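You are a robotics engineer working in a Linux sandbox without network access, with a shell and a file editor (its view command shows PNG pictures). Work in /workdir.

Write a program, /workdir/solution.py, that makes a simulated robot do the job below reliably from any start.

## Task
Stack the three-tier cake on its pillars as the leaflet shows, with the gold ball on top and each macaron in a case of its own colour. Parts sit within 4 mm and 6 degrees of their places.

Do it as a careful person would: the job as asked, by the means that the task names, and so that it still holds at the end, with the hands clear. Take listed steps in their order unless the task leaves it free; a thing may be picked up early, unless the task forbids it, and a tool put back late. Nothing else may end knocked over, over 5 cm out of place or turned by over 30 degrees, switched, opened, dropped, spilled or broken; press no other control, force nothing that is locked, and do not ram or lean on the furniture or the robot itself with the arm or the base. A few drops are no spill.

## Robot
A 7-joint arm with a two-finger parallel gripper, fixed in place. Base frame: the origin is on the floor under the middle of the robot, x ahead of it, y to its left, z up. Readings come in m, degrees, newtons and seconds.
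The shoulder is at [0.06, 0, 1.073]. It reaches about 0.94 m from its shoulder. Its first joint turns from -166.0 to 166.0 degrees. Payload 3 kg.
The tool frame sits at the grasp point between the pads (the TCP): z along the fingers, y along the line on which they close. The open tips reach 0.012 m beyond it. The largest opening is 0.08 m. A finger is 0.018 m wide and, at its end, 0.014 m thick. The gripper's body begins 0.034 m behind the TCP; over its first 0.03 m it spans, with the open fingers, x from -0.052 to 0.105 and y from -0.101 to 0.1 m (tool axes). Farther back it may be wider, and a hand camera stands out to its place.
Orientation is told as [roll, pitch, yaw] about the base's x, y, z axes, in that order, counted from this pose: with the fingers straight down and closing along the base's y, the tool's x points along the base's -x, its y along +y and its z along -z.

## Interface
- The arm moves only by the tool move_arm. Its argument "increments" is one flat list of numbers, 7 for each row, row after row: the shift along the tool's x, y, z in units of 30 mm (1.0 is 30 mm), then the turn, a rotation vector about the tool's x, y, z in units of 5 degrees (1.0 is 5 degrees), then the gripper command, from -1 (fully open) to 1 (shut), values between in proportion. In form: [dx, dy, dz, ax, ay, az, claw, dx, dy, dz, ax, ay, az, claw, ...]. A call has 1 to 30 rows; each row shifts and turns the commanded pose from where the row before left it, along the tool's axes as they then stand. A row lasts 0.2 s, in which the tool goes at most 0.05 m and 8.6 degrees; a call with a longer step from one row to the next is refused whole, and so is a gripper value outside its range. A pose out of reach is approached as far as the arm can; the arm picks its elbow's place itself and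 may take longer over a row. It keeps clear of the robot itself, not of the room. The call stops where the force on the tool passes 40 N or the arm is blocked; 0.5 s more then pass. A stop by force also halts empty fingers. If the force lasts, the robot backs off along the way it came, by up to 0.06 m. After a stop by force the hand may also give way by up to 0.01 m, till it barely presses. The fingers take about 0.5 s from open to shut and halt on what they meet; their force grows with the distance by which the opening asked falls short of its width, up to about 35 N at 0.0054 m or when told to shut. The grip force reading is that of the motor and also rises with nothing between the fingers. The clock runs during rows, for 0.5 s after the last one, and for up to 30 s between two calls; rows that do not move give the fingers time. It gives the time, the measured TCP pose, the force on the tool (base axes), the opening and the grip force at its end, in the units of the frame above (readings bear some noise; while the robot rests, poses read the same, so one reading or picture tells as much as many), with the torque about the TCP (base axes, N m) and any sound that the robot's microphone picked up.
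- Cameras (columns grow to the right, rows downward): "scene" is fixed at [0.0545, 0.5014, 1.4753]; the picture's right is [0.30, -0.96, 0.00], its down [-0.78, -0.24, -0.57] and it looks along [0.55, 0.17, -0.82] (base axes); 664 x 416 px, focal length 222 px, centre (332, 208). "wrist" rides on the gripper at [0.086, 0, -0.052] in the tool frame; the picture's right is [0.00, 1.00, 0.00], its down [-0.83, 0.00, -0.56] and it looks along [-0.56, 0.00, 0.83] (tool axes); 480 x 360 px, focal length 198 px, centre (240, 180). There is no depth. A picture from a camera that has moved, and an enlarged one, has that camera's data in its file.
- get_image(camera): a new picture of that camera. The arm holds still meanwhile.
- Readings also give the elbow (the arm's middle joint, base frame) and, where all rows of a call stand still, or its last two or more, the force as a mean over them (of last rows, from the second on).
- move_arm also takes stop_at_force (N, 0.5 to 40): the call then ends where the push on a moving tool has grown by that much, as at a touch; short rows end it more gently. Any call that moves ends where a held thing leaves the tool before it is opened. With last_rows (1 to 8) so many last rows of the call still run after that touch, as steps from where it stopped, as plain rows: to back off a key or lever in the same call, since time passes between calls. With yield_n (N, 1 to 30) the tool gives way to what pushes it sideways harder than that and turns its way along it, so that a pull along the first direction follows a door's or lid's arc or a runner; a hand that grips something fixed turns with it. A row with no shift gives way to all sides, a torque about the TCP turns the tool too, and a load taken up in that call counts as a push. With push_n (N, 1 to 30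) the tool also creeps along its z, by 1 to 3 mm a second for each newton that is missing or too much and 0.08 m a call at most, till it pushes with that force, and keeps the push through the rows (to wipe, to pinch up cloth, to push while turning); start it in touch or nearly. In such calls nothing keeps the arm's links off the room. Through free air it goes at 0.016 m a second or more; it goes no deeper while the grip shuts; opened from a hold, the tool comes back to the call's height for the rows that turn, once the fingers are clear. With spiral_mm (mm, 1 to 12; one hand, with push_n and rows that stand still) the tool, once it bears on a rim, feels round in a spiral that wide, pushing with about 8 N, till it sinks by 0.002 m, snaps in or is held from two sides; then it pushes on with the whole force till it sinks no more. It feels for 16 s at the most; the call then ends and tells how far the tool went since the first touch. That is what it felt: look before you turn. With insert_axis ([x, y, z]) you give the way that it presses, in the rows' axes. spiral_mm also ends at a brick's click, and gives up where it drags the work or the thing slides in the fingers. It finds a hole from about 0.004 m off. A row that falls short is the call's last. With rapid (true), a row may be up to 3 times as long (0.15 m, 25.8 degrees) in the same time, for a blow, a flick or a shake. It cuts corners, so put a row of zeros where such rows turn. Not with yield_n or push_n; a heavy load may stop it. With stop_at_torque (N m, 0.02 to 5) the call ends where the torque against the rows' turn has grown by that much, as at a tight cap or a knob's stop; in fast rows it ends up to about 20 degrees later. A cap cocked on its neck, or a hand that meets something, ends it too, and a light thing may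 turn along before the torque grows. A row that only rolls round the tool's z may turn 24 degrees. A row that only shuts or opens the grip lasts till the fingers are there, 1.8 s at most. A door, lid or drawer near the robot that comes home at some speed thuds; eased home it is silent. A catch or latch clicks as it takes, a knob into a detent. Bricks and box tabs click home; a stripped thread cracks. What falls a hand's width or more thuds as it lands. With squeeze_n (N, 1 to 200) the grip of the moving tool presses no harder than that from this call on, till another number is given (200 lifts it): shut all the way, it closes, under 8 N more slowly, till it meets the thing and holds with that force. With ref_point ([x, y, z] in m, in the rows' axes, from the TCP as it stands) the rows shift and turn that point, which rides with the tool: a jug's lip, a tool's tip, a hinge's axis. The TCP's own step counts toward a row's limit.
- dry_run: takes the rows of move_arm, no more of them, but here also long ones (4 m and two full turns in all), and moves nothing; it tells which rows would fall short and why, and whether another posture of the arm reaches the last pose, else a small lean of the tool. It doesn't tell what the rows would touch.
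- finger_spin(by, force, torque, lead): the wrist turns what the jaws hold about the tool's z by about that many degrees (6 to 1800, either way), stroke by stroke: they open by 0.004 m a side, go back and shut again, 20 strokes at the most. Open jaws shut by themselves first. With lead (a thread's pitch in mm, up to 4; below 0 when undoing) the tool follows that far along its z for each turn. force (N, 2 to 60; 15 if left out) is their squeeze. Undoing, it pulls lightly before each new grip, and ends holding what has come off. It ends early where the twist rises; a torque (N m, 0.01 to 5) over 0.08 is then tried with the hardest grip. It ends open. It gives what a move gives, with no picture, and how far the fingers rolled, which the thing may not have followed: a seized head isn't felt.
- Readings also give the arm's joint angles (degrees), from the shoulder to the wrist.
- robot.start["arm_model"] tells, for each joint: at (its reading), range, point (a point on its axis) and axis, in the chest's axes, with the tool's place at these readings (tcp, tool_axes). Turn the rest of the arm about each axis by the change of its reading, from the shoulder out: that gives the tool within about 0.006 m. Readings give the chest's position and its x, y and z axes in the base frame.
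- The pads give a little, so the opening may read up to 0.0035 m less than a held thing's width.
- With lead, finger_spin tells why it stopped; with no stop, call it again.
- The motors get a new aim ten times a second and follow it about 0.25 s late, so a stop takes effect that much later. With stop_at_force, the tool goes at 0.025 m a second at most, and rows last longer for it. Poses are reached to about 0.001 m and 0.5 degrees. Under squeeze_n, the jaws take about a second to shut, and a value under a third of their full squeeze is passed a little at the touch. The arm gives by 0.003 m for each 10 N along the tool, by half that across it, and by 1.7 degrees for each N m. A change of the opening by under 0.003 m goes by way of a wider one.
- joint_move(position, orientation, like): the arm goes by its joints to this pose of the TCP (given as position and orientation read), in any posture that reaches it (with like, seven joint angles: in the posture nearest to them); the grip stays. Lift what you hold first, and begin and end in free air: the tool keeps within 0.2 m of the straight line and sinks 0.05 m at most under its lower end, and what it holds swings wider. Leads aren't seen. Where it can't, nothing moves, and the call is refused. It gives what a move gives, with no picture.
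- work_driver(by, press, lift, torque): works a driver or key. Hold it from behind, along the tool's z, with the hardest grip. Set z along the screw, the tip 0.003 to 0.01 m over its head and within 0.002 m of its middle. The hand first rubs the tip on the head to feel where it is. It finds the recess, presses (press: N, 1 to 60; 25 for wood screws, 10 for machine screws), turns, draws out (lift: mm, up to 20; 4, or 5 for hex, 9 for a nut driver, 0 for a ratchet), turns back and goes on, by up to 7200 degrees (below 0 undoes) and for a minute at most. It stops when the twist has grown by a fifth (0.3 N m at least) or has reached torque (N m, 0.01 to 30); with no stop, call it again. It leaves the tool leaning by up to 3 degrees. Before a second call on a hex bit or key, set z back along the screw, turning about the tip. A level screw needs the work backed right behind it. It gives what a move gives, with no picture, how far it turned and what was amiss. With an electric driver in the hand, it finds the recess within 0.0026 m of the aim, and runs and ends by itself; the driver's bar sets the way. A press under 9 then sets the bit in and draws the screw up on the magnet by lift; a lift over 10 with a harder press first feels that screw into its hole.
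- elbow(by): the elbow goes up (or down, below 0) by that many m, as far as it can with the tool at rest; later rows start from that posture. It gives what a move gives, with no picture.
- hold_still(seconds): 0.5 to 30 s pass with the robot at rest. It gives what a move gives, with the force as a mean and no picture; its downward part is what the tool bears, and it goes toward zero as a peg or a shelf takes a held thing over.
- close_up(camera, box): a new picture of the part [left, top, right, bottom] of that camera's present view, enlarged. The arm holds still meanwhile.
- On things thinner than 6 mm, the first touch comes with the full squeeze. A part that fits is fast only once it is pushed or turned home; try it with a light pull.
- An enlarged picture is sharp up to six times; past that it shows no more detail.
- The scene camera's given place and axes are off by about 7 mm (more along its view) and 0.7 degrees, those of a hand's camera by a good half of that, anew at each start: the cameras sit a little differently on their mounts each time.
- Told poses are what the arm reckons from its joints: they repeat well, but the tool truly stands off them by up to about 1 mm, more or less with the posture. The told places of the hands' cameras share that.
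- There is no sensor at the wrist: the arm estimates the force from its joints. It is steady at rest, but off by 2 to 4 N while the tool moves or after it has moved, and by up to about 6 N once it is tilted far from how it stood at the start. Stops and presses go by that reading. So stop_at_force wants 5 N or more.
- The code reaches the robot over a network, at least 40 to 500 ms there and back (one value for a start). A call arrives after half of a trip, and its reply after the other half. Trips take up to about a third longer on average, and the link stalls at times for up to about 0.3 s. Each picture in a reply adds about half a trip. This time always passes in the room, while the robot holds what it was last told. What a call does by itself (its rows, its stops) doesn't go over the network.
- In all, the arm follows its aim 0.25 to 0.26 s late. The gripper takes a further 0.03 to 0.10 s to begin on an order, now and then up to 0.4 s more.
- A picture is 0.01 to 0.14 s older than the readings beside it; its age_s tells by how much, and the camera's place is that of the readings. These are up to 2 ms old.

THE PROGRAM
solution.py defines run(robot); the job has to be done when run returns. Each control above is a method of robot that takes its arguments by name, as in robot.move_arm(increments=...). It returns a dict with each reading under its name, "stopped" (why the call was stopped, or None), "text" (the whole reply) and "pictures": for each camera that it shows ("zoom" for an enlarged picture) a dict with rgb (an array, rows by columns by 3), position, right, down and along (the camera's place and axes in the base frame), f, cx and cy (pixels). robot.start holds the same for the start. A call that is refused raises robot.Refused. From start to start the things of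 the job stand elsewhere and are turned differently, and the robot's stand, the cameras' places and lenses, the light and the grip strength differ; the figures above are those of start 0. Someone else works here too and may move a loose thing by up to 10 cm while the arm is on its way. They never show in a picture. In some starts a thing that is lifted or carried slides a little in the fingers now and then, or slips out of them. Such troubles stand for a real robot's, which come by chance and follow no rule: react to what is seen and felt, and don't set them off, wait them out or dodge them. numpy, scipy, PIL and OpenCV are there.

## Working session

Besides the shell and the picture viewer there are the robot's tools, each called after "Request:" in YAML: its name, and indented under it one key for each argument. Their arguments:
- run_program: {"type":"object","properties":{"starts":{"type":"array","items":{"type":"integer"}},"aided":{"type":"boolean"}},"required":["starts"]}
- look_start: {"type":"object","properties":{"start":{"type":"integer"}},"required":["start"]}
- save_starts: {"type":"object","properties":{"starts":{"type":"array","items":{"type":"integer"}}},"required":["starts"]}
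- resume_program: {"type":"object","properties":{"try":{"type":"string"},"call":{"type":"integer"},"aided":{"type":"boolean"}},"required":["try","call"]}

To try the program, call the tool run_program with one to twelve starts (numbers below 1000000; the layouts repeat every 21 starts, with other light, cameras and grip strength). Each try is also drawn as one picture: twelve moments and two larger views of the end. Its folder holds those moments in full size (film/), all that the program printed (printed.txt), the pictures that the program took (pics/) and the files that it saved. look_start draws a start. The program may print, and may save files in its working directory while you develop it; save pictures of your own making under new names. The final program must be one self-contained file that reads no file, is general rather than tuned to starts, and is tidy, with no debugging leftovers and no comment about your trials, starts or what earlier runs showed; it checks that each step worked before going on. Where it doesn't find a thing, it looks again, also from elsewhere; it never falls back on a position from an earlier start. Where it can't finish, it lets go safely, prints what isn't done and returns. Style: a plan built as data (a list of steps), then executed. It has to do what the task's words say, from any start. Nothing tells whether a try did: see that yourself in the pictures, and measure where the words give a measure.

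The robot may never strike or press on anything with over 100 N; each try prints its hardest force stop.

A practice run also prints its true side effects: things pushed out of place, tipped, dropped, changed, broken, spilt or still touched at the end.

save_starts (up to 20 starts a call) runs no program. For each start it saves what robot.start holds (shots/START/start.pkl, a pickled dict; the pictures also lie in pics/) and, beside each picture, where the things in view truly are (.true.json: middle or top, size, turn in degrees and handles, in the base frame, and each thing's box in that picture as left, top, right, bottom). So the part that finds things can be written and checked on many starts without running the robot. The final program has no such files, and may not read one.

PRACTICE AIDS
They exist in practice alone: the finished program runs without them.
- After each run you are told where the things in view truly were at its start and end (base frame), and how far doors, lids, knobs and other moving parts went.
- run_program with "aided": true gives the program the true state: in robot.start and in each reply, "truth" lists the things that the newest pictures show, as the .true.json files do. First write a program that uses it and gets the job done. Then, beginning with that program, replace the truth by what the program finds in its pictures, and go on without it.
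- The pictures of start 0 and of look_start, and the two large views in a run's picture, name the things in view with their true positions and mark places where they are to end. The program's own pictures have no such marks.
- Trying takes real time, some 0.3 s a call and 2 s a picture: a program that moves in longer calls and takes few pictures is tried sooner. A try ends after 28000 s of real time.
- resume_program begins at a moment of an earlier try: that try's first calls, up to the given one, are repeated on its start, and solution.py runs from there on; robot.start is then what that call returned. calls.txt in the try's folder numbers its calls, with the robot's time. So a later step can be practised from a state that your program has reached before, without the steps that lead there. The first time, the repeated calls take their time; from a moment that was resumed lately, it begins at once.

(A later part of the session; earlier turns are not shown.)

Request:
run_program:
  starts: [0,1,2,3,4,5,6,7]
  aided: true

```text
start 0: the program ran to its end; ended at 350 s after 220 calls; force stops 0; side effects: none; picture: runs/032_start0/film.png
truly, at the start (base frame, m): middle tier middle [0.128, 0.736, 0.774], turned -84.0 degrees; top tier middle [0.028, 0.561, 0.77], turned -46.0 degrees; long pillar middle [0.562, 0.398, 0.801], turned 130.0 degrees; long pillar middle [0.592, 0.363, 0.801], turned 130.0 degrees; long pillar middle [0.621, 0.327, 0.801], turned 130.0 degrees; long pillar middle [0.65, 0.292, 0.801], turned 130.0 degrees; short pillar middle [0.521, 0.363, 0.792], turned 130.0 degrees; short pillar middle [0.55, 0.328, 0.792], turned 130.0 degrees; short pillar middle [0.58, 0.293, 0.792], turned 130.0 degrees; short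 pillar middle [0.609, 0.257, 0.792], turned 130.0 degrees; chocolate ball middle [0.614, 0.144, 0.754], turned -108.0 degrees; teal macaron middle [0.689, 0.448, 0.752], turned 0.0 degrees; yellow macaron middle [0.441, 0.227, 0.757], turned -146.0 degrees; pink macaron middle [0.554, -0.008, 0.752], turned -42.0 degrees; teal macaron middle [0.458, 0.058, 0.752], turned -159.0 degrees; yellow macaron middle [0.77, 0.293, 0.752], turned -140.0 degrees
truly, at the end (base frame, m): middle tier middle [0.128, 0.736, 0.774], turned -84.0 degrees; top tier middle [0.028, 0.561, 0.77], turned -46.0 degrees; long pillar middle [0.79, 0.146, 0.748], turned 158.0 degrees; long pillar middle [0.592, 0.363, 0.801], turned 130.0 degrees; long pillar middle [0.621, 0.327, 0.801], turned 130.0 degrees; long pillar middle [0.65, 0.292, 0.801], turned 130.0 degrees; short pillar middle [0.521, 0.363, 0.792], turned 130.0 degrees; short pillar middle [0.55, 0.328, 0.792], turned 130.0 degrees; short pillar middle [0.58, 0.293, 0.792], turned 130.0 degrees; short pillar middle [0.609, 0.257, 0.792], turned 130.0 degrees; chocolate ball middle [0.614, 0.144, 0.754], turned -108.0 degrees; teal macaron middle [0.689, 0.448, 0.752], turned 0.0 degrees; yellow macaron middle [0.441, 0.227, 0.757], turned -146.0 degrees; pink macaron middle [0.554, -0.008, 0.752], turned -42.0 degrees; teal macaron middle [0.458, 0.058, 0.752], turned -159.0 degrees; yellow macaron middle [0.77, 0.293, 0.752], turned -140.0 degrees

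start 1: the program ran to its end; ended at 744 s after 347 calls; force stops 0; side effects: none; picture: runs/032_start1/film.png
truly, at the start (base frame, m): middle tier middle [0.231, 0.713, 0.774], turned -134.0 degrees; top tier middle [0.031, 0.678, 0.77], turned 35.0 degrees; long pillar middle [0.689, 0.469, 0.801], turned 125.0 degrees; long pillar middle [0.716, 0.432, 0.801], turned 125.0 degrees; long pillar middle [0.743, 0.394, 0.801], turned 125.0 degrees; long pillar middle [0.769, 0.356, 0.801], turned 125.0 degrees; short pillar middle [0.645, 0.438, 0.792], turned 125.0 degrees; short pillar middle [0.672, 0.4, 0.792], turned 125.0 degrees; short pillar middle [0.698, 0.363, 0.792], turned 125.0 degrees; short pillar middle [0.725, 0.325, 0.792], turned 125.0 degrees; chocolate ball middle [0.632, 0.083, 0.751], turned -80.0 degrees; teal macaron middle [0.503, 0.309, 0.757], turned 110.0 degrees; yellow macaron middle [0.75, 0.177, 0.752], turned -171.0 degrees; pink macaron middle [0.477, 0.244, 0.757], turned -133.0 degrees; teal macaron middle [0.39, 0.222, 0.755], turned 160.0 degrees; yellow macaron middle [0.537, 0.057, 0.752], turned 105.0 degrees
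truly, at the end (base frame, m): middle tier middle [0.231, 0.713, 0.774], turned -134.0 degrees; top tier middle [0.031, 0.678, 0.77], turned 35.0 degrees; long pillar middle [0.689, 0.469, 0.801], turned 125.0 degrees; long pillar middle [0.716, 0.432, 0.801], turned 125.0 degrees; long pillar middle [0.743, 0.394, 0.801], turned 125.0 degrees; long pillar middle [0.769, 0.356, 0.801], turned 125.0 degrees; short pillar middle [0.718, -0.006, 0.747], turned 158.0 degrees; short pillar middle [0.672, 0.4, 0.792], turned 125.0 degrees; short pillar middle [0.698, 0.363, 0.792], turned 125.0 degrees; short pillar middle [0.725, 0.325, 0.792], turned 125.0 degrees; chocolate ball middle [0.632, 0.083, 0.751], turned -80.0 degrees; teal macaron middle [0.503, 0.309, 0.757], turned 110.0 degrees; yellow macaron middle [0.75, 0.177, 0.752], turned -171.0 degrees; pink macaron middle [0.477, 0.244, 0.757], turned -133.0 degrees; teal macaron middle [0.39, 0.222, 0.755], turned 160.0 degrees; yellow macaron middle [0.537, 0.057, 0.752], turned 105.0 degrees

start 2: the program ran to its end; ended at 323 s after 187 calls; force stops 0; side effects: none; picture: runs/032_start2/film.png
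truly, at the start (base frame, m): middle tier middle [0.093, 0.749, 0.774], turned -140.0 degrees; top tier middle [-0.018, 0.598, 0.77], turned -64.0 degrees; long pillar middle [0.499, 0.445, 0.801], turned 135.0 degrees; long pillar middle [0.531, 0.412, 0.801], turned 135.0 degrees; long pillar middle [0.564, 0.38, 0.801], turned 135.0 degrees; long pillar middle [0.596, 0.347, 0.801], turned 135.0 degrees; short pillar middle [0.46, 0.407, 0.792], turned 135.0 degrees; short pillar middle [0.493, 0.374, 0.792], turned 135.0 degrees; short pillar middle [0.525, 0.342, 0.792], turned 135.0 degrees; short pillar middle [0.558, 0.309, 0.792], turned 135.0 degrees; chocolate ball middle [0.414, 0.384, 0.751], turned -91.0 degrees; teal macaron middle [0.335, 0.21, 0.755], turned -54.0 degrees; yellow macaron middle [0.419, 0.165, 0.757], turned 92.0 degrees; pink macaron middle [0.55, 0.152, 0.752], turned -131.0 degrees; teal macaron middle [0.515, 0.267, 0.753], turned 34.0 degrees; yellow macaron middle [0.694, 0.437, 0.752], turned 78.0 degrees
truly, at the end (base frame, m): middle tier middle [0.093, 0.749, 0.774], turned -140.0 degrees; top tier middle [-0.018, 0.598, 0.77], turned -64.0 degrees; long pillar middle [0.68, 0.095, 0.748], turned -74.0 degrees; long pillar middle [0.531, 0.412, 0.801], turned 135.0 degrees; long pillar middle [0.564, 0.38, 0.801], turned 135.0 degrees; long pillar middle [0.596, 0.347, 0.801], turned 135.0 degrees; short pillar middle [0.46, 0.407, 0.792], turned 135.0 degrees; short pillar middle [0.493, 0.374, 0.792], turned 135.0 degrees; short pillar middle [0.525, 0.342, 0.792], turned 135.0 degrees; short pillar middle [0.558, 0.309, 0.792], turned 135.0 degrees; chocolate ball middle [0.414, 0.384, 0.751], turned -91.0 degrees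; teal macaron middle [0.335, 0.21, 0.755], turned -54.0 degrees; yellow macaron middle [0.419, 0.165, 0.757], turned 92.0 degrees; pink macaron middle [0.55, 0.152, 0.752], turned -131.0 degrees; teal macaron middle [0.515, 0.267, 0.753], turned 34.0 degrees; yellow macaron middle [0.694, 0.437, 0.752], turned 78.0 degrees

start 3: the program ran to its end; ended at 234 s after 149 calls; force stops 0; side effects: none; picture: runs/032_start3/film.png
truly, at the start (base frame, m): middle tier middle [0.351, 0.565, 0.774], turned -59.0 degrees; top tier middle [0.202, 0.453, 0.77], turned -130.0 degrees; long pillar middle [0.755, 0.245, 0.801], turned 137.0 degrees; long pillar middle [0.789, 0.214, 0.801], turned 137.0 degrees; long pillar middle [0.822, 0.183, 0.801], turned 137.0 degrees; long pillar middle [0.856, 0.152, 0.801], turned 137.0 degrees; short pillar middle [0.718, 0.206, 0.792], turned 137.0 degrees; short pillar middle [0.752, 0.175, 0.792], turned 137.0 degrees; short pillar middle [0.786, 0.143, 0.792], turned 137.0 degrees; short pillar middle [0.819, 0.112, 0.792], turned 137.0 degrees; chocolate ball middle [0.776, 0.393, 0.751], turned 27.0 degrees; teal macaron middle [0.595, 0.13, 0.757], turned -176.0 degrees; yellow macaron middle [0.782, 0.056, 0.756], turned 50.0 degrees; pink macaron middle [0.734, -0.074, 0.752], turned 120.0 degrees; teal macaron middle [0.659, -0.002, 0.757], turned -162.0 degrees; yellow macaron middle [0.713, 0.038, 0.757], turned 127.0 degrees
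truly, at the end (base frame, m): middle tier middle [0.351, 0.565, 0.774], turned -59.0 degrees; top tier middle [0.202, 0.453, 0.77], turned -130.0 degrees; long pillar middle [0.905, -0.174, 0.748], turned -46.0 degrees; long pillar middle [0.789, 0.214, 0.801], turned 137.0 degrees; long pillar middle [0.822, 0.183, 0.801], turned 137.0 degrees; long pillar middle [0.856, 0.152, 0.801], turned 137.0 degrees; short pillar middle [0.718, 0.206, 0.792], turned 137.0 degrees; short pillar middle [0.752, 0.175, 0.792], turned 137.0 degrees; short pillar middle [0.786, 0.143, 0.792], turned 137.0 degrees; short pillar middle [0.819, 0.112, 0.792], turned 137.0 degrees; chocolate ball middle [0.776, 0.393, 0.751], turned 27.0 degrees; teal macaron middle [0.595, 0.13, 0.757], turned -176.0 degrees; yellow macaron middle [0.782, 0.056, 0.756], turned 50.0 degrees; pink macaron middle [0.734, -0.074, 0.752], turned 120.0 degrees; teal macaron middle [0.659, -0.002, 0.757], turned -162.0 degrees; yellow macaron middle [0.713, 0.038, 0.757], turned 127.0 degrees

start 4: the program ran to its end; ended at 191 s after 136 calls; force stops 0; side effects: none; picture: runs/032_start4/film.png
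truly, at the start (base frame, m): middle tier middle [0.25, 0.693, 0.774], turned -46.0 degrees; top tier middle [0.101, 0.586, 0.77], turned 83.0 degrees; long pillar middle [0.706, 0.395, 0.801], turned 160.0 degrees; long pillar middle [0.749, 0.38, 0.801], turned 160.0 degrees; long pillar middle [0.792, 0.364, 0.801], turned 160.0 degrees; long pillar middle [0.835, 0.348, 0.801], turned 160.0 degrees; short pillar middle [0.687, 0.345, 0.792], turned 160.0 degrees; short pillar middle [0.73, 0.329, 0.792], turned 160.0 degrees; short pillar middle [0.773, 0.313, 0.792], turned 160.0 degrees; short pillar middle [0.816, 0.297, 0.792], turned 160.0 degrees; chocolate ball middle [0.601, 0.148, 0.756], turned 93.0 degrees; teal macaron middle [0.707, 0.008, 0.752], turned 79.0 degrees; yellow macaron middle [0.464, 0.172, 0.756], turned 55.0 degrees; pink macaron middle [0.662, 0.188, 0.754], turned 63.0 degrees; teal macaron middle [0.58, 0.206, 0.757], turned -34.0 degrees; yellow macaron middle [0.597, 0.017, 0.755], turned -140.0 degrees
truly, at the end (base frame, m): middle tier middle [0.25, 0.693, 0.774], turned -46.0 degrees; long pillar middle [0.899, 0.096, 0.748], turned -44.0 degrees; long pillar middle [0.749, 0.38, 0.801], turned 160.0 degrees; long pillar middle [0.792, 0.364, 0.801], turned 160.0 degrees; long pillar middle [0.835, 0.348, 0.801], turned 160.0 degrees; short pillar middle [0.687, 0.345, 0.792], turned 160.0 degrees; short pillar middle [0.73, 0.329, 0.792], turned 160.0 degrees; short pillar middle [0.773, 0.313, 0.792], turned 160.0 degrees; short pillar middle [0.816, 0.297, 0.792], turned 160.0 degrees; chocolate ball middle [0.601, 0.148, 0.756], turned 93.0 degrees; teal macaron middle [0.707, 0.008, 0.752], turned 79.0 degrees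; yellow macaron middle [0.464, 0.172, 0.756], turned 55.0 degrees; pink macaron middle [0.662, 0.188, 0.754], turned 63.0 degrees; teal macaron middle [0.58, 0.206, 0.757], turned -34.0 degrees; yellow macaron middle [0.597, 0.017, 0.755], turned -140.0 degrees; pink macaron middle [0.906, 0.198, 0.752], turned -33.0 degrees

start 5: the program ran to its end; ended at 351 s after 209 calls; force stops 0; side effects: none; picture: runs/032_start5/film.png
truly, at the start (base frame, m): middle tier middle [0.139, 0.72, 0.774], turned -39.0 degrees; top tier middle [0.006, 0.588, 0.77], turned 12.0 degrees; long pillar middle [0.569, 0.374, 0.801], turned 135.0 degrees; long pillar middle [0.602, 0.342, 0.801], turned 135.0 degrees; long pillar middle [0.634, 0.309, 0.801], turned 135.0 degrees; long pillar middle [0.667, 0.276, 0.801], turned 135.0 degrees; short pillar middle [0.531, 0.336, 0.792], turned 135.0 degrees; short pillar middle [0.564, 0.303, 0.792], turned 135.0 degrees; short pillar middle [0.596, 0.271, 0.792], turned 135.0 degrees; short pillar middle [0.629, 0.238, 0.792], turned 135.0 degrees; chocolate ball middle [0.582, 0.224, 0.751], turned 10.0 degrees; teal macaron middle [0.75, 0.399, 0.752], turned 50.0 degrees; yellow macaron middle [0.36, 0.214, 0.755], turned 143.0 degrees; pink macaron middle [0.741, 0.165, 0.752], turned 39.0 degrees; teal macaron middle [0.437, 0.272, 0.757], turned 97.0 degrees; yellow macaron middle [0.803, 0.346, 0.752], turned -111.0 degrees
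truly, at the end (base frame, m): middle tier middle [0.139, 0.72, 0.774], turned -39.0 degrees; top tier middle [0.006, 0.588, 0.77], turned 12.0 degrees; long pillar middle [0.699, 0.04, 0.748], turned 112.0 degrees; long pillar middle [0.602, 0.342, 0.801], turned 135.0 degrees; long pillar middle [0.634, 0.309, 0.801], turned 135.0 degrees; long pillar middle [0.667, 0.276, 0.801], turned 135.0 degrees; short pillar middle [0.531, 0.336, 0.792], turned 135.0 degrees; short pillar middle [0.564, 0.303, 0.792], turned 135.0 degrees; short pillar middle [0.596, 0.271, 0.792], turned 135.0 degrees; short pillar middle [0.629, 0.238, 0.792], turned 135.0 degrees; chocolate ball middle [0.582, 0.224, 0.751], turned 10.0 degrees; teal macaron middle [0.75, 0.399, 0.752], turned 50.0 degrees; yellow macaron middle [0.36, 0.214, 0.755], turned 143.0 degrees; pink macaron middle [0.741, 0.165, 0.752], turned 39.0 degrees; teal macaron middle [0.437, 0.272, 0.757], turned 97.0 degrees; yellow macaron middle [0.803, 0.346, 0.752], turned -111.0 degrees

start 6: the program ran to its end; ended at 244 s after 164 calls; force stops 0; side effects: none; picture: runs/032_start6/film.png
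truly, at the start (base frame, m): middle tier middle [0.296, 0.633, 0.774], turned -43.0 degrees; top tier middle [0.106, 0.578, 0.77], turned 151.0 degrees; long pillar middle [0.683, 0.308, 0.801], turned 136.0 degrees; long pillar middle [0.716, 0.276, 0.801], turned 136.0 degrees; long pillar middle [0.75, 0.245, 0.801], turned 136.0 degrees; long pillar middle [0.783, 0.213, 0.801], turned 136.0 degrees; short pillar middle [0.646, 0.269, 0.792], turned 136.0 degrees; short pillar middle [0.679, 0.237, 0.792], turned 136.0 degrees; short pillar middle [0.712, 0.206, 0.792], turned 136.0 degrees; short pillar middle [0.745, 0.174, 0.792], turned 136.0 degrees; chocolate ball middle [0.825, 0.319, 0.751], turned -180.0 degrees; teal macaron middle [0.631, 0.075, 0.757], turned -139.0 degrees; yellow macaron middle [0.556, 0.267, 0.755], turned -131.0 degrees; pink macaron middle [0.726, 0.054, 0.752], turned -135.0 degrees; teal macaron middle [0.614, 0.001, 0.755], turned -175.0 degrees; yellow macaron middle [0.771, 0.399, 0.752], turned -65.0 degrees
truly, at the end (base frame, m): top tier middle [0.106, 0.578, 0.77], turned 151.0 degrees; long pillar middle [0.683, 0.308, 0.801], turned 136.0 degrees; long pillar middle [0.716, 0.276, 0.801], turned 136.0 degrees; long pillar middle [0.75, 0.245, 0.801], turned 136.0 degrees; long pillar middle [0.783, 0.213, 0.801], turned 136.0 degrees; short pillar middle [0.801, -0.062, 0.747], turned 133.0 degrees; short pillar middle [0.679, 0.237, 0.792], turned 136.0 degrees; short pillar middle [0.712, 0.206, 0.792], turned 136.0 degrees; short pillar middle [0.745, 0.174, 0.792], turned 136.0 degrees; chocolate ball middle [0.825, 0.319, 0.751], turned -180.0 degrees; teal macaron middle [0.631, 0.075, 0.757], turned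 -139.0 degrees; yellow macaron middle [0.556, 0.267, 0.755], turned -131.0 degrees; pink macaron middle [0.726, 0.054, 0.752], turned -135.0 degrees; teal macaron middle [0.614, 0.001, 0.755], turned -175.0 degrees; yellow macaron middle [0.771, 0.399, 0.752], turned -65.0 degrees; pink macaron middle [0.461, 0.136, 0.752], turned 131.0 degrees

start 7: the program ran to its end; ended at 272 s after 171 calls; force stops 0; side effects: none; picture: runs/032_start7/film.png
truly, at the start (base frame, m): middle tier middle [0.273, 0.677, 0.774], turned 49.0 degrees; top tier middle [0.159, 0.53, 0.77], turned -18.0 degrees; long pillar middle [0.661, 0.36, 0.801], turned 138.0 degrees; long pillar middle [0.695, 0.329, 0.801], turned 138.0 degrees; long pillar middle [0.729, 0.298, 0.801], turned 138.0 degrees; long pillar middle [0.763, 0.268, 0.801], turned 138.0 degrees; short pillar middle [0.625, 0.321, 0.792], turned 138.0 degrees; short pillar middle [0.659, 0.29, 0.792], turned 138.0 degrees; short pillar middle [0.693, 0.259, 0.792], turned 138.0 degrees; short pillar middle [0.727, 0.228, 0.792], turned 138.0 degrees; chocolate ball middle [0.807, 0.439, 0.751], turned 26.0 degrees; teal macaron middle [0.549, 0.107, 0.757], turned 160.0 degrees; yellow macaron middle [0.562, 0.231, 0.757], turned 63.0 degrees; pink macaron middle [0.891, 0.217, 0.752], turned -168.0 degrees; teal macaron middle [0.622, 0.158, 0.757], turned -32.0 degrees; yellow macaron middle [0.76, 0.058, 0.752], turned -143.0 degrees
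truly, at the end (base frame, m): middle tier middle [0.273, 0.677, 0.774], turned 49.0 degrees; top tier middle [0.159, 0.53, 0.77], turned -18.0 degrees; long pillar middle [0.843, -0.093, 0.748], turned -47.0 degrees; long pillar middle [0.695, 0.329, 0.801], turned 138.0 degrees; long pillar middle [0.729, 0.298, 0.801], turned 138.0 degrees; long pillar middle [0.763, 0.268, 0.801], turned 138.0 degrees; short pillar middle [0.625, 0.321, 0.792], turned 138.0 degrees; short pillar middle [0.659, 0.29, 0.792], turned 138.0 degrees; short pillar middle [0.693, 0.259, 0.792], turned 138.0 degrees; short pillar middle [0.727, 0.228, 0.792], turned 138.0 degrees; teal macaron middle [0.549, 0.107, 0.757], turned 160.0 degrees; yellow macaron middle [0.562, 0.231, 0.757], turned 63.0 degrees; pink macaron middle [0.891, 0.217, 0.752], turned -168.0 degrees; teal macaron middle [0.622, 0.158, 0.757], turned -32.0 degrees; yellow macaron middle [0.76, 0.058, 0.752], turned -143.0 degrees; pink macaron middle [0.706, -0.018, 0.752], turned -180.0 degrees
```

```bash
cd /workdir; grep -h "RESULT" runs/032*/log.txt | cut -d' ' -f3- | sort; for d in runs/032*; do echo $d; grep -E "RESULT|no stance|TROUBLE|stopped|put_down|locate" $d/log.txt | cut -c1-170|head -24; done
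```

```text
RESULT drag (finger axial 40 lateral -0) axial 22 lateral 2 turn 0
RESULT drag (finger axial 40 lateral 0) axial 33 lateral -2 turn 0
RESULT dragveer (finger axial -30 lateral 20) axial -15 lateral 9 turn -1
RESULT dragveer (finger axial -30 lateral 20) axial -19 lateral 6 turn 1
RESULT edge (finger axial 34 lateral 21) axial 11 lateral -1 turn 0
RESULT edge (finger axial 34 lateral 21) axial 18 lateral -0 turn -1
RESULT edge (finger axial 34 lateral 21) axial 27 lateral -1 turn -1
RESULT edge (finger axial 34 lateral 21) axial 28 lateral -1 turn -2
RESULT mid (finger axial -0 lateral 40) axial -0 lateral 50 turn -0
RESULT mid (finger axial -0 lateral 40) axial 0 lateral 40 turn 0
RESULT midlean (finger axial -0 lateral 40) axial -0 lateral 40 turn -1
RESULT midlean (finger axial -0 lateral 40) axial -0 lateral 40 turn 0
RESULT midlean (finger axial -0 lateral 40) axial -1 lateral 39 turn 1
RESULT midlean (finger axial 0 lateral 40) axial -0 lateral 47 turn -1
RESULT midlean (finger axial 0 lateral 40) axial 0 lateral 39 turn -0
RESULT off (finger axial -0 lateral 40) axial 5 lateral 26 turn -26
RESULT off (finger axial -0 lateral 40) axial 6 lateral 24 turn -26
RESULT off (finger axial -0 lateral 40) axial 6 lateral 26 turn -27
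RESULT off (finger axial 0 lateral 40) axial 13 lateral 42 turn -22
RESULT rake (finger axial -0 lateral 30) axial -0 lateral 12 turn -0
RESULT rake (finger axial -0 lateral 30) axial -0 lateral 18 turn 0
RESULT rake (finger axial -0 lateral 30) axial -0 lateral 4 turn -0
RESULT rake (finger axial -0 lateral 30) axial -1 lateral 16 turn -0
RESULT rake (finger axial -0 lateral 30) axial 1 lateral 16 turn -0
RESULT rake (finger axial 0 lateral 30) axial 0 lateral 11 turn -0
RESULT roll (finger axial -0 lateral 22) axial -13 lateral 0 turn 0
RESULT roll (finger axial -0 lateral 22) axial 1 lateral 14 turn 1
RESULT roll (finger axial 0 lateral 22) axial -1 lateral 5 turn -0
RESULT roll (finger axial 0 lateral 22) axial 1 lateral 11 turn 0
RESULT veer (finger axial 45 lateral 22) axial 45 lateral 2 turn -3
RESULT veer (finger axial 45 lateral 22) axial 45 lateral 6 turn -3
RESULT veer (finger axial 45 lateral 22) axial 46 lateral 3 turn -3
RESULT veer (finger axial 45 lateral 22) axial 46 lateral 4 turn -3
RESULT veer (finger axial 45 lateral 22) axial 46 lateral 5 turn -2
runs/032_start0
[71 p21]    stopped: stopped in row 9: the force on the tool changed by as much as was asked; the commanded pose now lies on the ro [-0.1, 0.9, 3.3]
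[76 p21] put_down long pillar [535.  303.5   9.5] (0.3)
[113 p32] RESULT off (finger axial -0 lateral 40) axial 6 lateral 24 turn -26
[133 p37] RESULT drag (finger axial 40 lateral -0) axial 22 lateral 2 turn 0
[155 p42] RESULT dragveer (finger axial -30 lateral 20) axial -19 lateral 6 turn 1
[188 p51] RESULT veer (finger axial 45 lateral 22) axial 45 lateral 6 turn -3
[220 p60] RESULT roll (finger axial -0 lateral 22) axial 1 lateral 14 turn 1
runs/032_start1
[75 p21] put_down short pillar [616.3 115.6   7. ] (0.3)
[153 p47] no stance dragveer
[243 p75] RESULT rake (finger axial -0 lateral 30) axial -0 lateral 12 turn -0
[257 p78] RESULT midlean (finger axial -0 lateral 40) axial -0 lateral 40 turn -1
[264 p79]    stopped: stopped in row 13: the force on the tool changed by as much as was asked; the commanded pose now lies on the r [-0.7, -1.0, 0.1]
[278 p83] RESULT edge (finger axial 34 lateral 21) axial 11 lateral -1 turn 0
[347 p104] RESULT off (finger axial 0 lateral 40) axial 13 lateral 42 turn -22
runs/032_start2
[76 p21] put_down long pillar [693.1 120.5   8.2] (0.4)
[113 p32] RESULT dragveer (finger axial -30 lateral 20) axial -15 lateral 9 turn -1
[127 p35] RESULT veer (finger axial 45 lateral 22) axial 45 lateral 2 turn -3
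[159 p44] RESULT off (finger axial -0 lateral 40) axial 6 lateral 26 turn -27
[173 p47] RESULT roll (finger axial 0 lateral 22) axial -1 lateral 5 turn -0
[187 p50] RESULT midlean (finger axial -0 lateral 40) axial -0 lateral 40 turn 0
runs/032_start3
[77 p21] put_down long pillar [576.5 107.    7.2] (0.4)
[95 p26] RESULT edge (finger axial 34 lateral 21) axial 27 lateral -1 turn -1
[95 p26] no stance roll
[131 p37] RESULT rake (finger axial -0 lateral 30) axial -0 lateral 4 turn -0
[145 p40] RESULT midlean (finger axial -0 lateral 40) axial -1 lateral 39 turn 1
[145 p40] no stance off
runs/032_start4
[75 p21] put_down long pillar [521.7 251.1   7. ] (0.3)
[99 p28] RESULT rake (finger axial 0 lateral 30) axial 0 lateral 11 turn -0
[99 p28] no stance mid
[118 p33] RESULT veer (finger axial 45 lateral 22) axial 46 lateral 5 turn -2
[118 p33] no stance drag
[136 p38] RESULT edge (finger axial 34 lateral 21) axial 28 lateral -1 turn -2
runs/032_start5
[77 p21] put_down long pillar [627.2 112.7   7. ] (0.4)
[97 p26] RESULT midlean (finger axial 0 lateral 40) axial 0 lateral 39 turn -0
[111 p29] RESULT veer (finger axial 45 lateral 22) axial 46 lateral 4 turn -3
[143 p38] RESULT off (finger axial -0 lateral 40) axial 5 lateral 26 turn -26
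[176 p47] RESULT mid (finger axial -0 lateral 40) axial -0 lateral 50 turn -0
[209 p56] RESULT rake (finger axial -0 lateral 30) axial -0 lateral 18 turn 0
runs/032_start6
[78 p21] put_down short pillar [572.  117.4   5.8] (0.3)
[102 p28] RESULT rake (finger axial -0 lateral 30) axial -1 lateral 16 turn -0
[116 p31] RESULT midlean (finger axial 0 lateral 40) axial -0 lateral 47 turn -1
[130 p34] RESULT mid (finger axial -0 lateral 40) axial 0 lateral 40 turn 0
[150 p39] RESULT edge (finger axial 34 lateral 21) axial 18 lateral -0 turn -1
[164 p42] RESULT roll (finger axial 0 lateral 22) axial 1 lateral 11 turn 0
runs/032_start7
[78 p21] put_down long pillar [621.4 121.8   7.9] (0.4)
[96 p26] RESULT veer (finger axial 45 lateral 22) axial 46 lateral 3 turn -3
[111 p29] RESULT drag (finger axial 40 lateral 0) axial 33 lateral -2 turn 0
[119 p30]    stopped: stopped in row 13: the force on the tool changed by as much as was asked; the commanded pose now lies on the r [-2.2, -1.6, 1.4]
[147 p38] RESULT roll (finger axial -0 lateral 22) axial -13 lateral 0 turn 0
[153 p39]    stopped: stopped in row 12: the force on the tool changed by as much as was asked; the commanded pose now lies on the r [-1.9, -0.8, 2.2]
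[167 p43] RESULT rake (finger axial -0 lateral 30) axial 1 lateral 16 turn -0
[167 p43] no stance mid
```

```bash
cd /workdir; sed -n 8,75p runs/032_start1/log.txt | cut -c1-210; echo; sed -n 8,22p runs/032_start0/log.txt | cut -c1-200
```

```text
[75 p21] let_go [0.729, -0.014, 0.747] t90 (0.0)
[75 p21] put_down short pillar [616.3 115.6   7. ] (0.3)
[88 p25] strays short pillar near [606.6 125.8   0. ] [array([606.4, 122.3,  33.8])] truth [(array([614.1, 115.8,   6.2]), 90), (array([280.4, 367.3,  51.2]), 0), (array([325. , 359.6,  51.2]), 0), (array([370.
[94 p27] examine short pillar False 0.99 at [606.4 122.3  33.8] err [-0.9 10.1 27.6] tilt 22.1/90 (1.7)
[103 p30] strays short pillar near [607.4 150.    0. ] [] truth [(array([614.1, 115.8,   6.2]), 90), (array([280.4, 367.3,  51.2]), 0), (array([325. , 359.6,  51.2]), 0), (array([370.9, 352. ,  51.2]), 0)]
[112 p33] strays short pillar near [307.4 150.    0. ] [] truth [(array([614.1, 115.8,   6.2]), 90), (array([280.4, 367.3,  51.2]), 0), (array([325. , 359.6,  51.2]), 0), (array([370.9, 352. ,  51.2]), 0)]
[121 p36] strays short pillar near [307.4 420.    0. ] [] truth [(array([614.1, 115.8,   6.2]), 90), (array([280.4, 367.3,  51.2]), 0), (array([325. , 359.6,  51.2]), 0), (array([370.9, 352. ,  51.2]), 0)]
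[131 p39] strays short pillar near [  7.4 150.    0. ] [] truth [(array([614.1, 115.8,   6.2]), 90), (array([280.4, 367.3,  51.2]), 0), (array([325. , 359.6,  51.2]), 0), (array([370.9, 352. ,  51.2]), 0)]
[140 p42] strays short pillar near [  7.4 420.    0. ] [] truth [(array([614.1, 115.8,   6.2]), 90), (array([280.4, 367.3,  51.2]), 0), (array([325. , 359.6,  51.2]), 0), (array([370.9, 352. ,  51.2]), 0)]
[149 p45] strays short pillar near [-292.6  150.     0. ] [] truth [(array([614.1, 115.8,   6.2]), 90), (array([280.4, 367.3,  51.2]), 0), (array([325. , 359.6,  51.2]), 0), (array([370.9, 352. ,  51.2]), 0)]
[153 p47] remeasure short pillar True [1.0, 1.0] err [-0.6  1.3  0.7] tilt 0.2/0 (0.1)
[153 p47] no stance dragveer
[162 p50] strays short pillar near [282.  381.3   0. ] [array([ 34.2, 291.6,  45.7]), array([ 65.6, 327.9,  30.2]), array([ 99.8, 314.7,  66.5])] truth [(array([614.1, 115.8,   6.2]), 90), (array([280.4, 367.3,
[168 p52] examine short pillar False 0.85 at [ 34.2 291.6  45.7] err [-227.2  121.2   -5.5] tilt 13.1/0 (2.0)
[174 p54] examine short pillar False 0.67 at [ 65.6 327.9  30.2] err [-179.4  124.5  -20.9] tilt 12.4/0 (3.0)
[181 p56] examine short pillar False 0.59 at [ 99.8 314.7  66.5] err [-164.6   91.    15.3] tilt 12.7/0 (2.3)
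[191 p59] strays short pillar near [307.4 420.    0. ] [array([ 83.8, 320.5,  65.3]), array([314.6, 342.3,  98.6])] truth [(array([614.1, 115.8,   6.2]), 90), (array([280.4, 367.3,  51.2]), 0), (array([325. , 3
[197 p61] examine short pillar False 0.6 at [ 83.8 320.5  65.3] err [-171.8  106.4   14.1] tilt 23.2/0 (2.7)
[203 p63] examine short pillar False 0.96 at [314.6 342.3  98.6] err [-19.6  -4.8  47.5] tilt 21.6/0 (2.8)
[212 p66] strays short pillar near [307.4 150.    0. ] [array([612.3, 115.6,   6.7])] truth [(array([614.1, 115.8,   6.2]), 90), (array([280.4, 367.3,  51.2]), 0), (array([325. , 359.6,  51.2]), 0), (array([370
[218 p68] examine short pillar True 1.0 at [612.7 116.8   7. ] err [-0.3  1.7  0.8] tilt 89.4/90 (1.8)
[222 p70] remeasure short pillar True [1.0, 1.0] err [-0.2  1.5  0.8] tilt 90.0/90 (0.1)
[226 p71] remeasure short pillar True [0.99, 0.95] err [-0.2  1.5  0.8] tilt 89.9/90 (0.1)
[236 p73] remeasure short pillar False [0.48, 0.48] err [-13.1  13.7  -0.1] tilt 89.9/90 (0.1)
[243 p75] examine short pillar True 1.0 at [600.9 117.    7. ] err [-0.5  1.2  0.8] tilt 89.9/90 (1.9)
[243 p75] RESULT rake (finger axial -0 lateral 30) axial -0 lateral 12 turn -0
[247 p76] remeasure short pillar True [1.0, 1.0] err [-0.7  1.3  0.8] tilt 90.0/90 (0.1)
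[257 p78] remeasure short pillar True [1.0, 1.0] err [-0.1  0.5  1.8] tilt 92.4/90 (0.2)
[257 p78] RESULT midlean (finger axial -0 lateral 40) axial -0 lateral 40 turn -1
[259 p78] swing False [-28.  41.  22. 104. -22.  39. -84.] -> [-28.  41.  22. 104. -22.  39. -84.] z 0.81
[262 p79] remeasure short pillar True [0.99, 1.0] err [0.  1.  0.8] tilt 89.8/90 (0.1)
[264 p79]    stopped: stopped in row 13: the force on the tool changed by as much as was asked; the commanded pose now lies on the r [-0.7, -1.0, 0.1]
[272 p81] remeasure short pillar False [0.73, 0.75] err [14.9 18.   1.8] tilt 92.4/90 (0.1)
[278 p83] examine short pillar True 0.99 at [642.2 127.8   7. ] err [-0.7  0.6  0.8] tilt 89.6/90 (2.0)
[278 p83] RESULT edge (finger axial 34 lateral 21) axial 11 lateral -1 turn 0
[280 p83] swing False [ -17.   55.   21.   78.  -22.   51. -126.] -> [ -17.   55.   21.   78.  -22.   51. -126.] z 0.8
[283 p84] remeasure short pillar True [1.0, 1.0] err [-0.6  0.4  0.8] tilt 89.9/90 (0.1)
[301 p88] strays short pillar near [588.5 124.    0. ] [] truth [(array([600.7, 113.6,   6.2]), 90), (array([280.4, 367.3,  51.2]), 0), (array([325. , 359.6,  51.2]), 0), (array([370.9, 352. ,  51.2]), 0)]
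[310 p91] strays short pillar near [607.4 150.    0. ] [array([602.3,  90.9,  36.3]), array([613.7,  76.6,  43.7]), array([602.2,  99.4,  20.9])] truth [(array([600.7, 113.6,   6.2]), 90), (array([280.4, 367.3,
[316 p93] examine short pillar False 0.58 at [602.3  90.9  36.3] err [-15.  -17.1  30.2] tilt 26.8/90 (2.5)
[322 p95] examine short pillar False 0.54 at [613.7  76.6  43.7] err [-17.1 -35.3  37.5] tilt 3.9/90 (2.4)
[328 p97] examine short pillar False 0.99 at [602.2  99.4  20.9] err [ -9.  -11.1  14.7] tilt 16.5/90 (2.0)
[337 p100] strays short pillar near [307.4 150.    0. ] [array([599.3, 113.6,   6.5])] truth [(array([600.7, 113.6,   6.2]), 90), (array([280.4, 367.3,  51.2]), 0), (array([325. , 359.6,  51.2]), 0), (array([37
[343 p102] examine short pillar True 1.0 at [599.6 114.7   7. ] err [0.  1.5 0.8] tilt 89.8/90 (1.6)
[347 p104] remeasure short pillar True [1.0, 1.0] err [-0.1  1.1  0.8] tilt 88.7/90 (0.1)
[347 p104] RESULT off (finger axial 0 lateral 40) axial 13 lateral 42 turn -22
[347 p104] end real 977 cpu 388

[71 p21] lower True off [-0.1 -0.1  1.3] hand [775.2 105.3 758.1] r 0.72 q [   3.   41.   50. -115.] lean 31 (0.0)
[76 p21] let_go [0.776, 0.144, 0.748] t90 (0.0)
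[76 p21] put_down long pillar [535.  303.5   9.5] (0.3)
[80 p23] remeasure long pillar True [1.0, 1.0] err [-0.1 -0.5  1.8] tilt 88.4/90 (0.1)
[84 p24] remeasure long pillar True [1.0, 1.0] err [-0.3 -0.5  0.7] tilt 89.8/90 (0.0)
[103 p28] strays long pillar near [555.4 328.9   0. ] [array([552.5, 320.8,  11.6]), array([553.4, 287. ,  51. ])] truth [(array([553.7, 321.5,   7.5]), 90), (array([246.9, 333.4,  60.5]), 0), (array(
[109 p30] examine long pillar True 1.0 at [553.5 321.2   8. ] err [-0.3  0.   0.5] tilt 89.6/90 (1.3)
[113 p32] remeasure long pillar True [1.0, 1.0] err [-0.6  0.1  1.3] tilt 90.7/90 (0.1)
[113 p32] RESULT off (finger axial -0 lateral 40) axial 6 lateral 24 turn -26
[117 p33] remeasure long pillar True [1.0, 1.0] err [-0.3  0.1  0.5] tilt 89.8/90 (0.1)
[127 p35] remeasure long pillar False [0.79, 0.79] err [ -9.6 -14.9   1.7] tilt 90.8/90 (0.0)
[133 p37] examine long pillar True 1.0 at [562.1 300.8   8. ] err [-0.7 -0.5  0.5] tilt 89.9/90 (1.6)
[133 p37] RESULT drag (finger axial 40 lateral -0) axial 22 lateral 2 turn 0
[135 p37] swing False [ -14.   54.   27.   81.  -28.   52. -134.] -> [ -14.   54.   27.   81.  -28.   52. -134.] z 0.82
[138 p38] remeasure long pillar True [1.0, 0.99] err [-0.7 -0.3  0.5] tilt 89.9/90 (0.1)
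```

```bash
cd /workdir; cat src/40_find.py | sed -n 95,274p
```

```text
        cell, axis = np.unravel_index(scores.argmax(), scores.shape)
        found.append(shape.centred(cells[cell], pointing(axes[cell, axis])))
        scores[clearance(cells[:, None], shape.solids(found[-1])) < 0.006] = 0
    return found


def measure_stray(shape, views, guess, solids, rounds=1):
    """Measures a part of which little more than the place is known."""
    gauge, pose = Gauge(shape, views, solids), guess
    for _ in range(rounds):
        rough = gauge.hunt(pose, (5, 5, 4, 7, 7, 7))
        rivals = sorted(shape.lookalikes(rough), key=lambda rival: -gauge.contrast(rival, 0.002))[:3]
        starts = [pose, rough] + [gauge.hunt(rival, (2, 2, 2, 4, 4, 4), (0.002, 0.0012), 600) for rival in rivals]
        pose, support = max((gauge.fit(start, (4, 4, 4, 6, 6, 6)) for start in starts), key=lambda found: found[1])
    return pose if isinstance(shape, Tier) else min(shape.variants(pose), key=lambda variant: variant.lean).unspun, support


def measure_rack(view, guess, solids):
    """The rack's pose, turned so that its row of gold pillars is where the picture has it."""
    gauge = Gauge(RACK, [view], solids)
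    start = gauge.search(guess, (span(9, 3), span(9, 3), [0], [0], [0], span(6, 2)), 0.003)
    pose, support = gauge.fit(guess, (10, 10, 0, 0, 0, 6), start=start)

    def gold_row(candidate):
        tops = np.array([(candidate @ place)(z * Z) for shape, place in RACK.stock() if shape is SHORT for z in (0.07, 0.08, 0.09)])
        return view.sample("yellow", view.project(tops)).mean()

    return max((pose, pose @ spin(180)), key=gold_row), support


def measure_loose(shape, views, guess, solids, reach=0.009):
    """Measures a part that rests near a guessed pose."""
    gauge, shifts = Gauge(shape, views, solids), span(reach * 1e3, 1.5)
    start = gauge.search(guess, (shifts, shifts, [0], [0], [0], [0]), 0.0015)
    if isinstance(shape, Tier):
        return gauge.fit(guess, (10, 10, 1, 0.7, 0.7, 4 * (len(shape.sockets) > 1)), start=start)
    return gauge.fit(guess, (10, 10, 2.5, 5, 5, 5), start=start)


def measure_ball(views, centre, solids):
    """Measures a ball that lies on its stick, whichever way that points."""
    axes = turn(Y, 74.0)
    guess, gauge = Pose(centre - axes @ BALL.middle, axes), Gauge(BALL, views, solids)
    poses = [guess.turned(turn(Z, yaw), centre) for yaw in range(0, 360, 20)]
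    starts = [gauge.search(pose, (span(4, 2), span(4, 2), [0], [0], [0], span(10, 2.5)), 0.0015) for pose in poses]
    ranked = sorted((gauge.changed(pose, start) for pose, start in zip(poses, starts)), key=gauge.contrast)
    return max((gauge.fit(pose, (10, 10, 2.5, 4, 4, 8)) for pose in ranked[-2:]), key=lambda found: found[1])


def find_stick(views, pose, solids):
    """The ball's pose, turned to where the views show its stick side-on as a crisp and bright bar, if they do anywhere."""
    axes, centre, solids = directions(12000), pose(BALL.middle), solids + BALL.solids(pose)[:1]
    points = centre - axes[:, None] * np.linspace(BALL.RADIUS + 0.003, 0.05, 12)[:, None]
    shown, count = 0.0, 3.0
    for view in views:
        across = np.cross(axes[:, None], unit(points - view.pose.p))
        light = [view.sample("light", view.project(points + offset * unit(across))) for offset in (-0.004, -0.002, 0.002, 0.004)]
        seen = view.shows(view.project(points)) & ~hidden(points.reshape(-1, 3), view.pose.p, solids).reshape(len(axes), -1)
        weights = seen * np.sum(across ** 2, axis=2)
        steps = np.clip(np.minimum(light[1] - light[0], light[2] - light[3]) / 0.12, 0, 1)
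        shown += np.sum(weights * steps * view.sample("white", view.project(points)), axis=1)
        count += weights.sum(axis=1)
    return BALL.centred(centre, pointing(axes[np.argmax(shown / count)])) if np.max(shown / count) > 0.47 else pose


def measure_feet(tier, views, pose, solids):
    """The tier's pose, turned to where low views show its feet."""
    gauge = Gauge(Feet(tier), views, solids)
    guess = max((pose @ spin(yaw) for yaw in np.arange(-45, 45, 2.0)), key=lambda p: gauge.contrast(p, 0.001))
    seen, support = gauge.fit(guess, (0.7, 0.7, 0.5, 0, 0, 3), (0.0015, 0.0008))
    return pose @ spin(seen.yaw - pose.yaw), support


def landmarks(views):
    """Points in space of the features that two views share."""
    sift, seen, points = cv2.SIFT_create(1500, contrastThreshold=0.015), [], [np.zeros((0, 3))]
    for view in views:
        grey, free = (cv2.resize(np.uint8(image), None, fx=2, fy=2, interpolation=cv2.INTER_CUBIC)
                      for image in (view.rgb.mean(axis=2), view.channel("free")))
        keys, marks = sift.detectAndCompute(grey, free)
        if len(keys) > 10:
            seen.append((view.pose.p, view.ray((np.array([key.pt for key in keys]) - 0.5) / 2), marks))
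    for (a, rays_a, marks_a), (b, rays_b, marks_b) in itertools.combinations(seen, 2):
        pairs = np.array([(m.queryIdx, m.trainIdx) for m, n in cv2.BFMatcher().knnMatch(marks_a, marks_b, k=2)
                          if m.distance < 0.8 * n.distance], int).reshape(-1, 2)
        u, v = rays_a[pairs[:, 0]], rays_b[pairs[:, 1]]
        normal = np.cross(u, v)
        size = np.maximum(np.sum(normal * normal, axis=1), 1e-9)
        s, t = (np.sum(np.cross(b - a, ray) * normal, axis=1) / size for ray in (v, u))
        p, q = a + s[:, None] * u, b + t[:, None] * v
        points.append(((p + q) / 2)[(np.linalg.norm(p - q, axis=1) < 0.003) & (size > 0.02) & (s > 0.1) & (t > 0.1)])
    return np.vstack(points)


def find_leaflet(views, cake):
    """The pose of the steep, printed sheet behind the cake, or None."""
    points = landmarks(views)
    points = points[(points[:, 2] > cake.p[2] + 0.025) & (np.linalg.norm(flat(points - cake.p), axis=1) > 0.17)]
    if len(points) < 40:
        return None
    a, b, c = points[np.random.default_rng(0).integers(len(points), size=(3, 1500))]
    normals = unit(np.cross(b - a, c - a))
    on_plane = np.abs(normals @ points.T - np.sum(normals * a, axis=1)[:, None]) < 0.004
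    points = points[on_plane[np.argmax(on_plane.sum(axis=1) * (np.linalg.norm(flat(normals), axis=1) > 0.6))]]
    if len(points) < 40:
        return None
    middle = points.mean(axis=0)
    normal = np.linalg.svd(points - middle, full_matrices=False)[2][2]
    normal = normal * np.sign(normal @ (SHOULDER - middle))
    along = unit(np.cross(Z, normal))
    up = np.cross(normal, along)
    guess = Pose(middle - up * (middle[2] - cake.p[2]) / up[2], np.column_stack([along, up, normal]))
    gauge = Gauge(LEAFLET, views, frame=guess.R)
    return gauge.changed(guess, gauge.search(guess, (span(120, 2), [0], [0], [0], [0], [0]), 0.004))


def find_brink(views, solids, origin, yaws, stretch):
    """The edge of the counter that has about one of these directions, some way out from a point on the counter, or None."""
    brink, found, slack = Brink(*stretch), [], float(len(yaws) > 1)

    def agreement(pose):
        """A line on the floor fits in one view only, so the best view is left out."""
        return sum(sorted(Gauge(brink, [view], solids).contrast(pose, 0.003) for view in views)[:-1])

    for yaw, distance in itertools.product(yaws, (0.2, 0.35, 0.5)):
        guess = upright(origin - distance * heading(yaw + 90), yaw)
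        gauge = Gauge(brink, views, solids, guess.R)
        rough = gauge.changed(guess, gauge.search(guess, ([0], span(80, 3), [0], [0], [0], span(8 * slack, 0.5)), 0.003))
        found.append(gauge.fit(rough, (0, 6, 0, 0, 0, slack), (0.006, 0.004)))
    return max((pose for pose, support in found if support > 0.5 and agreement(pose) > 25), key=agreement, default=None)


def calibrate(lens, views, cake):
    """Finds how the hand camera sits, and with it the bottom tier, from views of the sockets."""
    traces, clear = [], 0
    for view in views:
        gauge = Gauge(SOCKETS, [view])
        for rough in spot_sockets(BOTTOM, view, Map(cake(BOTTOM.height * Z), 0.1, 0.001), 0.2)[:1]:
            rough = upright(rough.p, cake.yaw + wrap(rough.yaw - cake.yaw, 90))
            seen, support = gauge.fit(rough, (9, 9, 9, 1, 1, 3), (0.002, 0.0012, 0.0007))
            if support > 0.7:
                traces, clear = traces + [(edge, trace(edge, seen, 0.0006)) for edge in gauge.edges(seen)], clear + 1
    if clear < 4:
        raise Trouble("the bottom tier's sockets aren't clear in the pictures")

    def apply(values):
        lens.mount = Pose(values[:3] / 1e3, turn(values[3:6]))
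        return upright(cake.p + values[6:9] / 1e3, cake.yaw + values[9])

    doubt, values = np.array([4, 4, 6, 0.4, 0.4, 0.4, 50, 50, 50, 10]), np.zeros(10)
    for near in (5.0, 0.4):
        values = least_squares(lambda v: np.r_[misses(apply(v), traces), 0.3 * v / doubt], values,
                               loss="soft_l1", f_scale=near).x
    if np.median(np.abs(misses(apply(values), traces))) > 0.4:
        raise Trouble("the views of the bottom tier disagree")
    return apply(values)


def counter_colour(view, centre):
    points = np.vstack([circle(radius, 0.0, 120) for radius in np.arange(0.165, 0.25, 0.01)]) + centre
    pixels = view.project(points)
    u, v = pixels[view.shows(pixels)].round().astype(int).T
    colours = view.rgb[v, u]
    colours = colours[colours.sum(axis=1) > np.percentile(colours.sum(axis=1), 35)]
    return np.float32(np.median(colours, axis=0))


def read_cases(view, cake):
    """The colour of each of the six cases and its place on the bottom tier; yellow is what is neither pink nor teal."""
    def tints(first):
        places = BOTTOM.CASE_CIRCLE * heading(first + 60.0 * np.arange(6)) + BOTTOM.BOARD_TOP * Z
        pixels = view.project(cake(places[:, None] + circle(0.012, 0.0, 12)))
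        return places, np.array([view.sample(colour, pixels).mean(axis=1) for colour in ("pink", "teal")])

    places, shares = max((tints(first) for first in (15.0, 45.0)), key=lambda found: found[1].sum())
    colours = [("pink", "teal")[share.argmax()] if share.max() > 0.3 else "yellow" for share in shares.T]
    if any(colours.count(colour) != 2 for colour in MACARONS):
        raise Trouble("the cases' colours aren't clear")
    return list(zip(colours, places))
```

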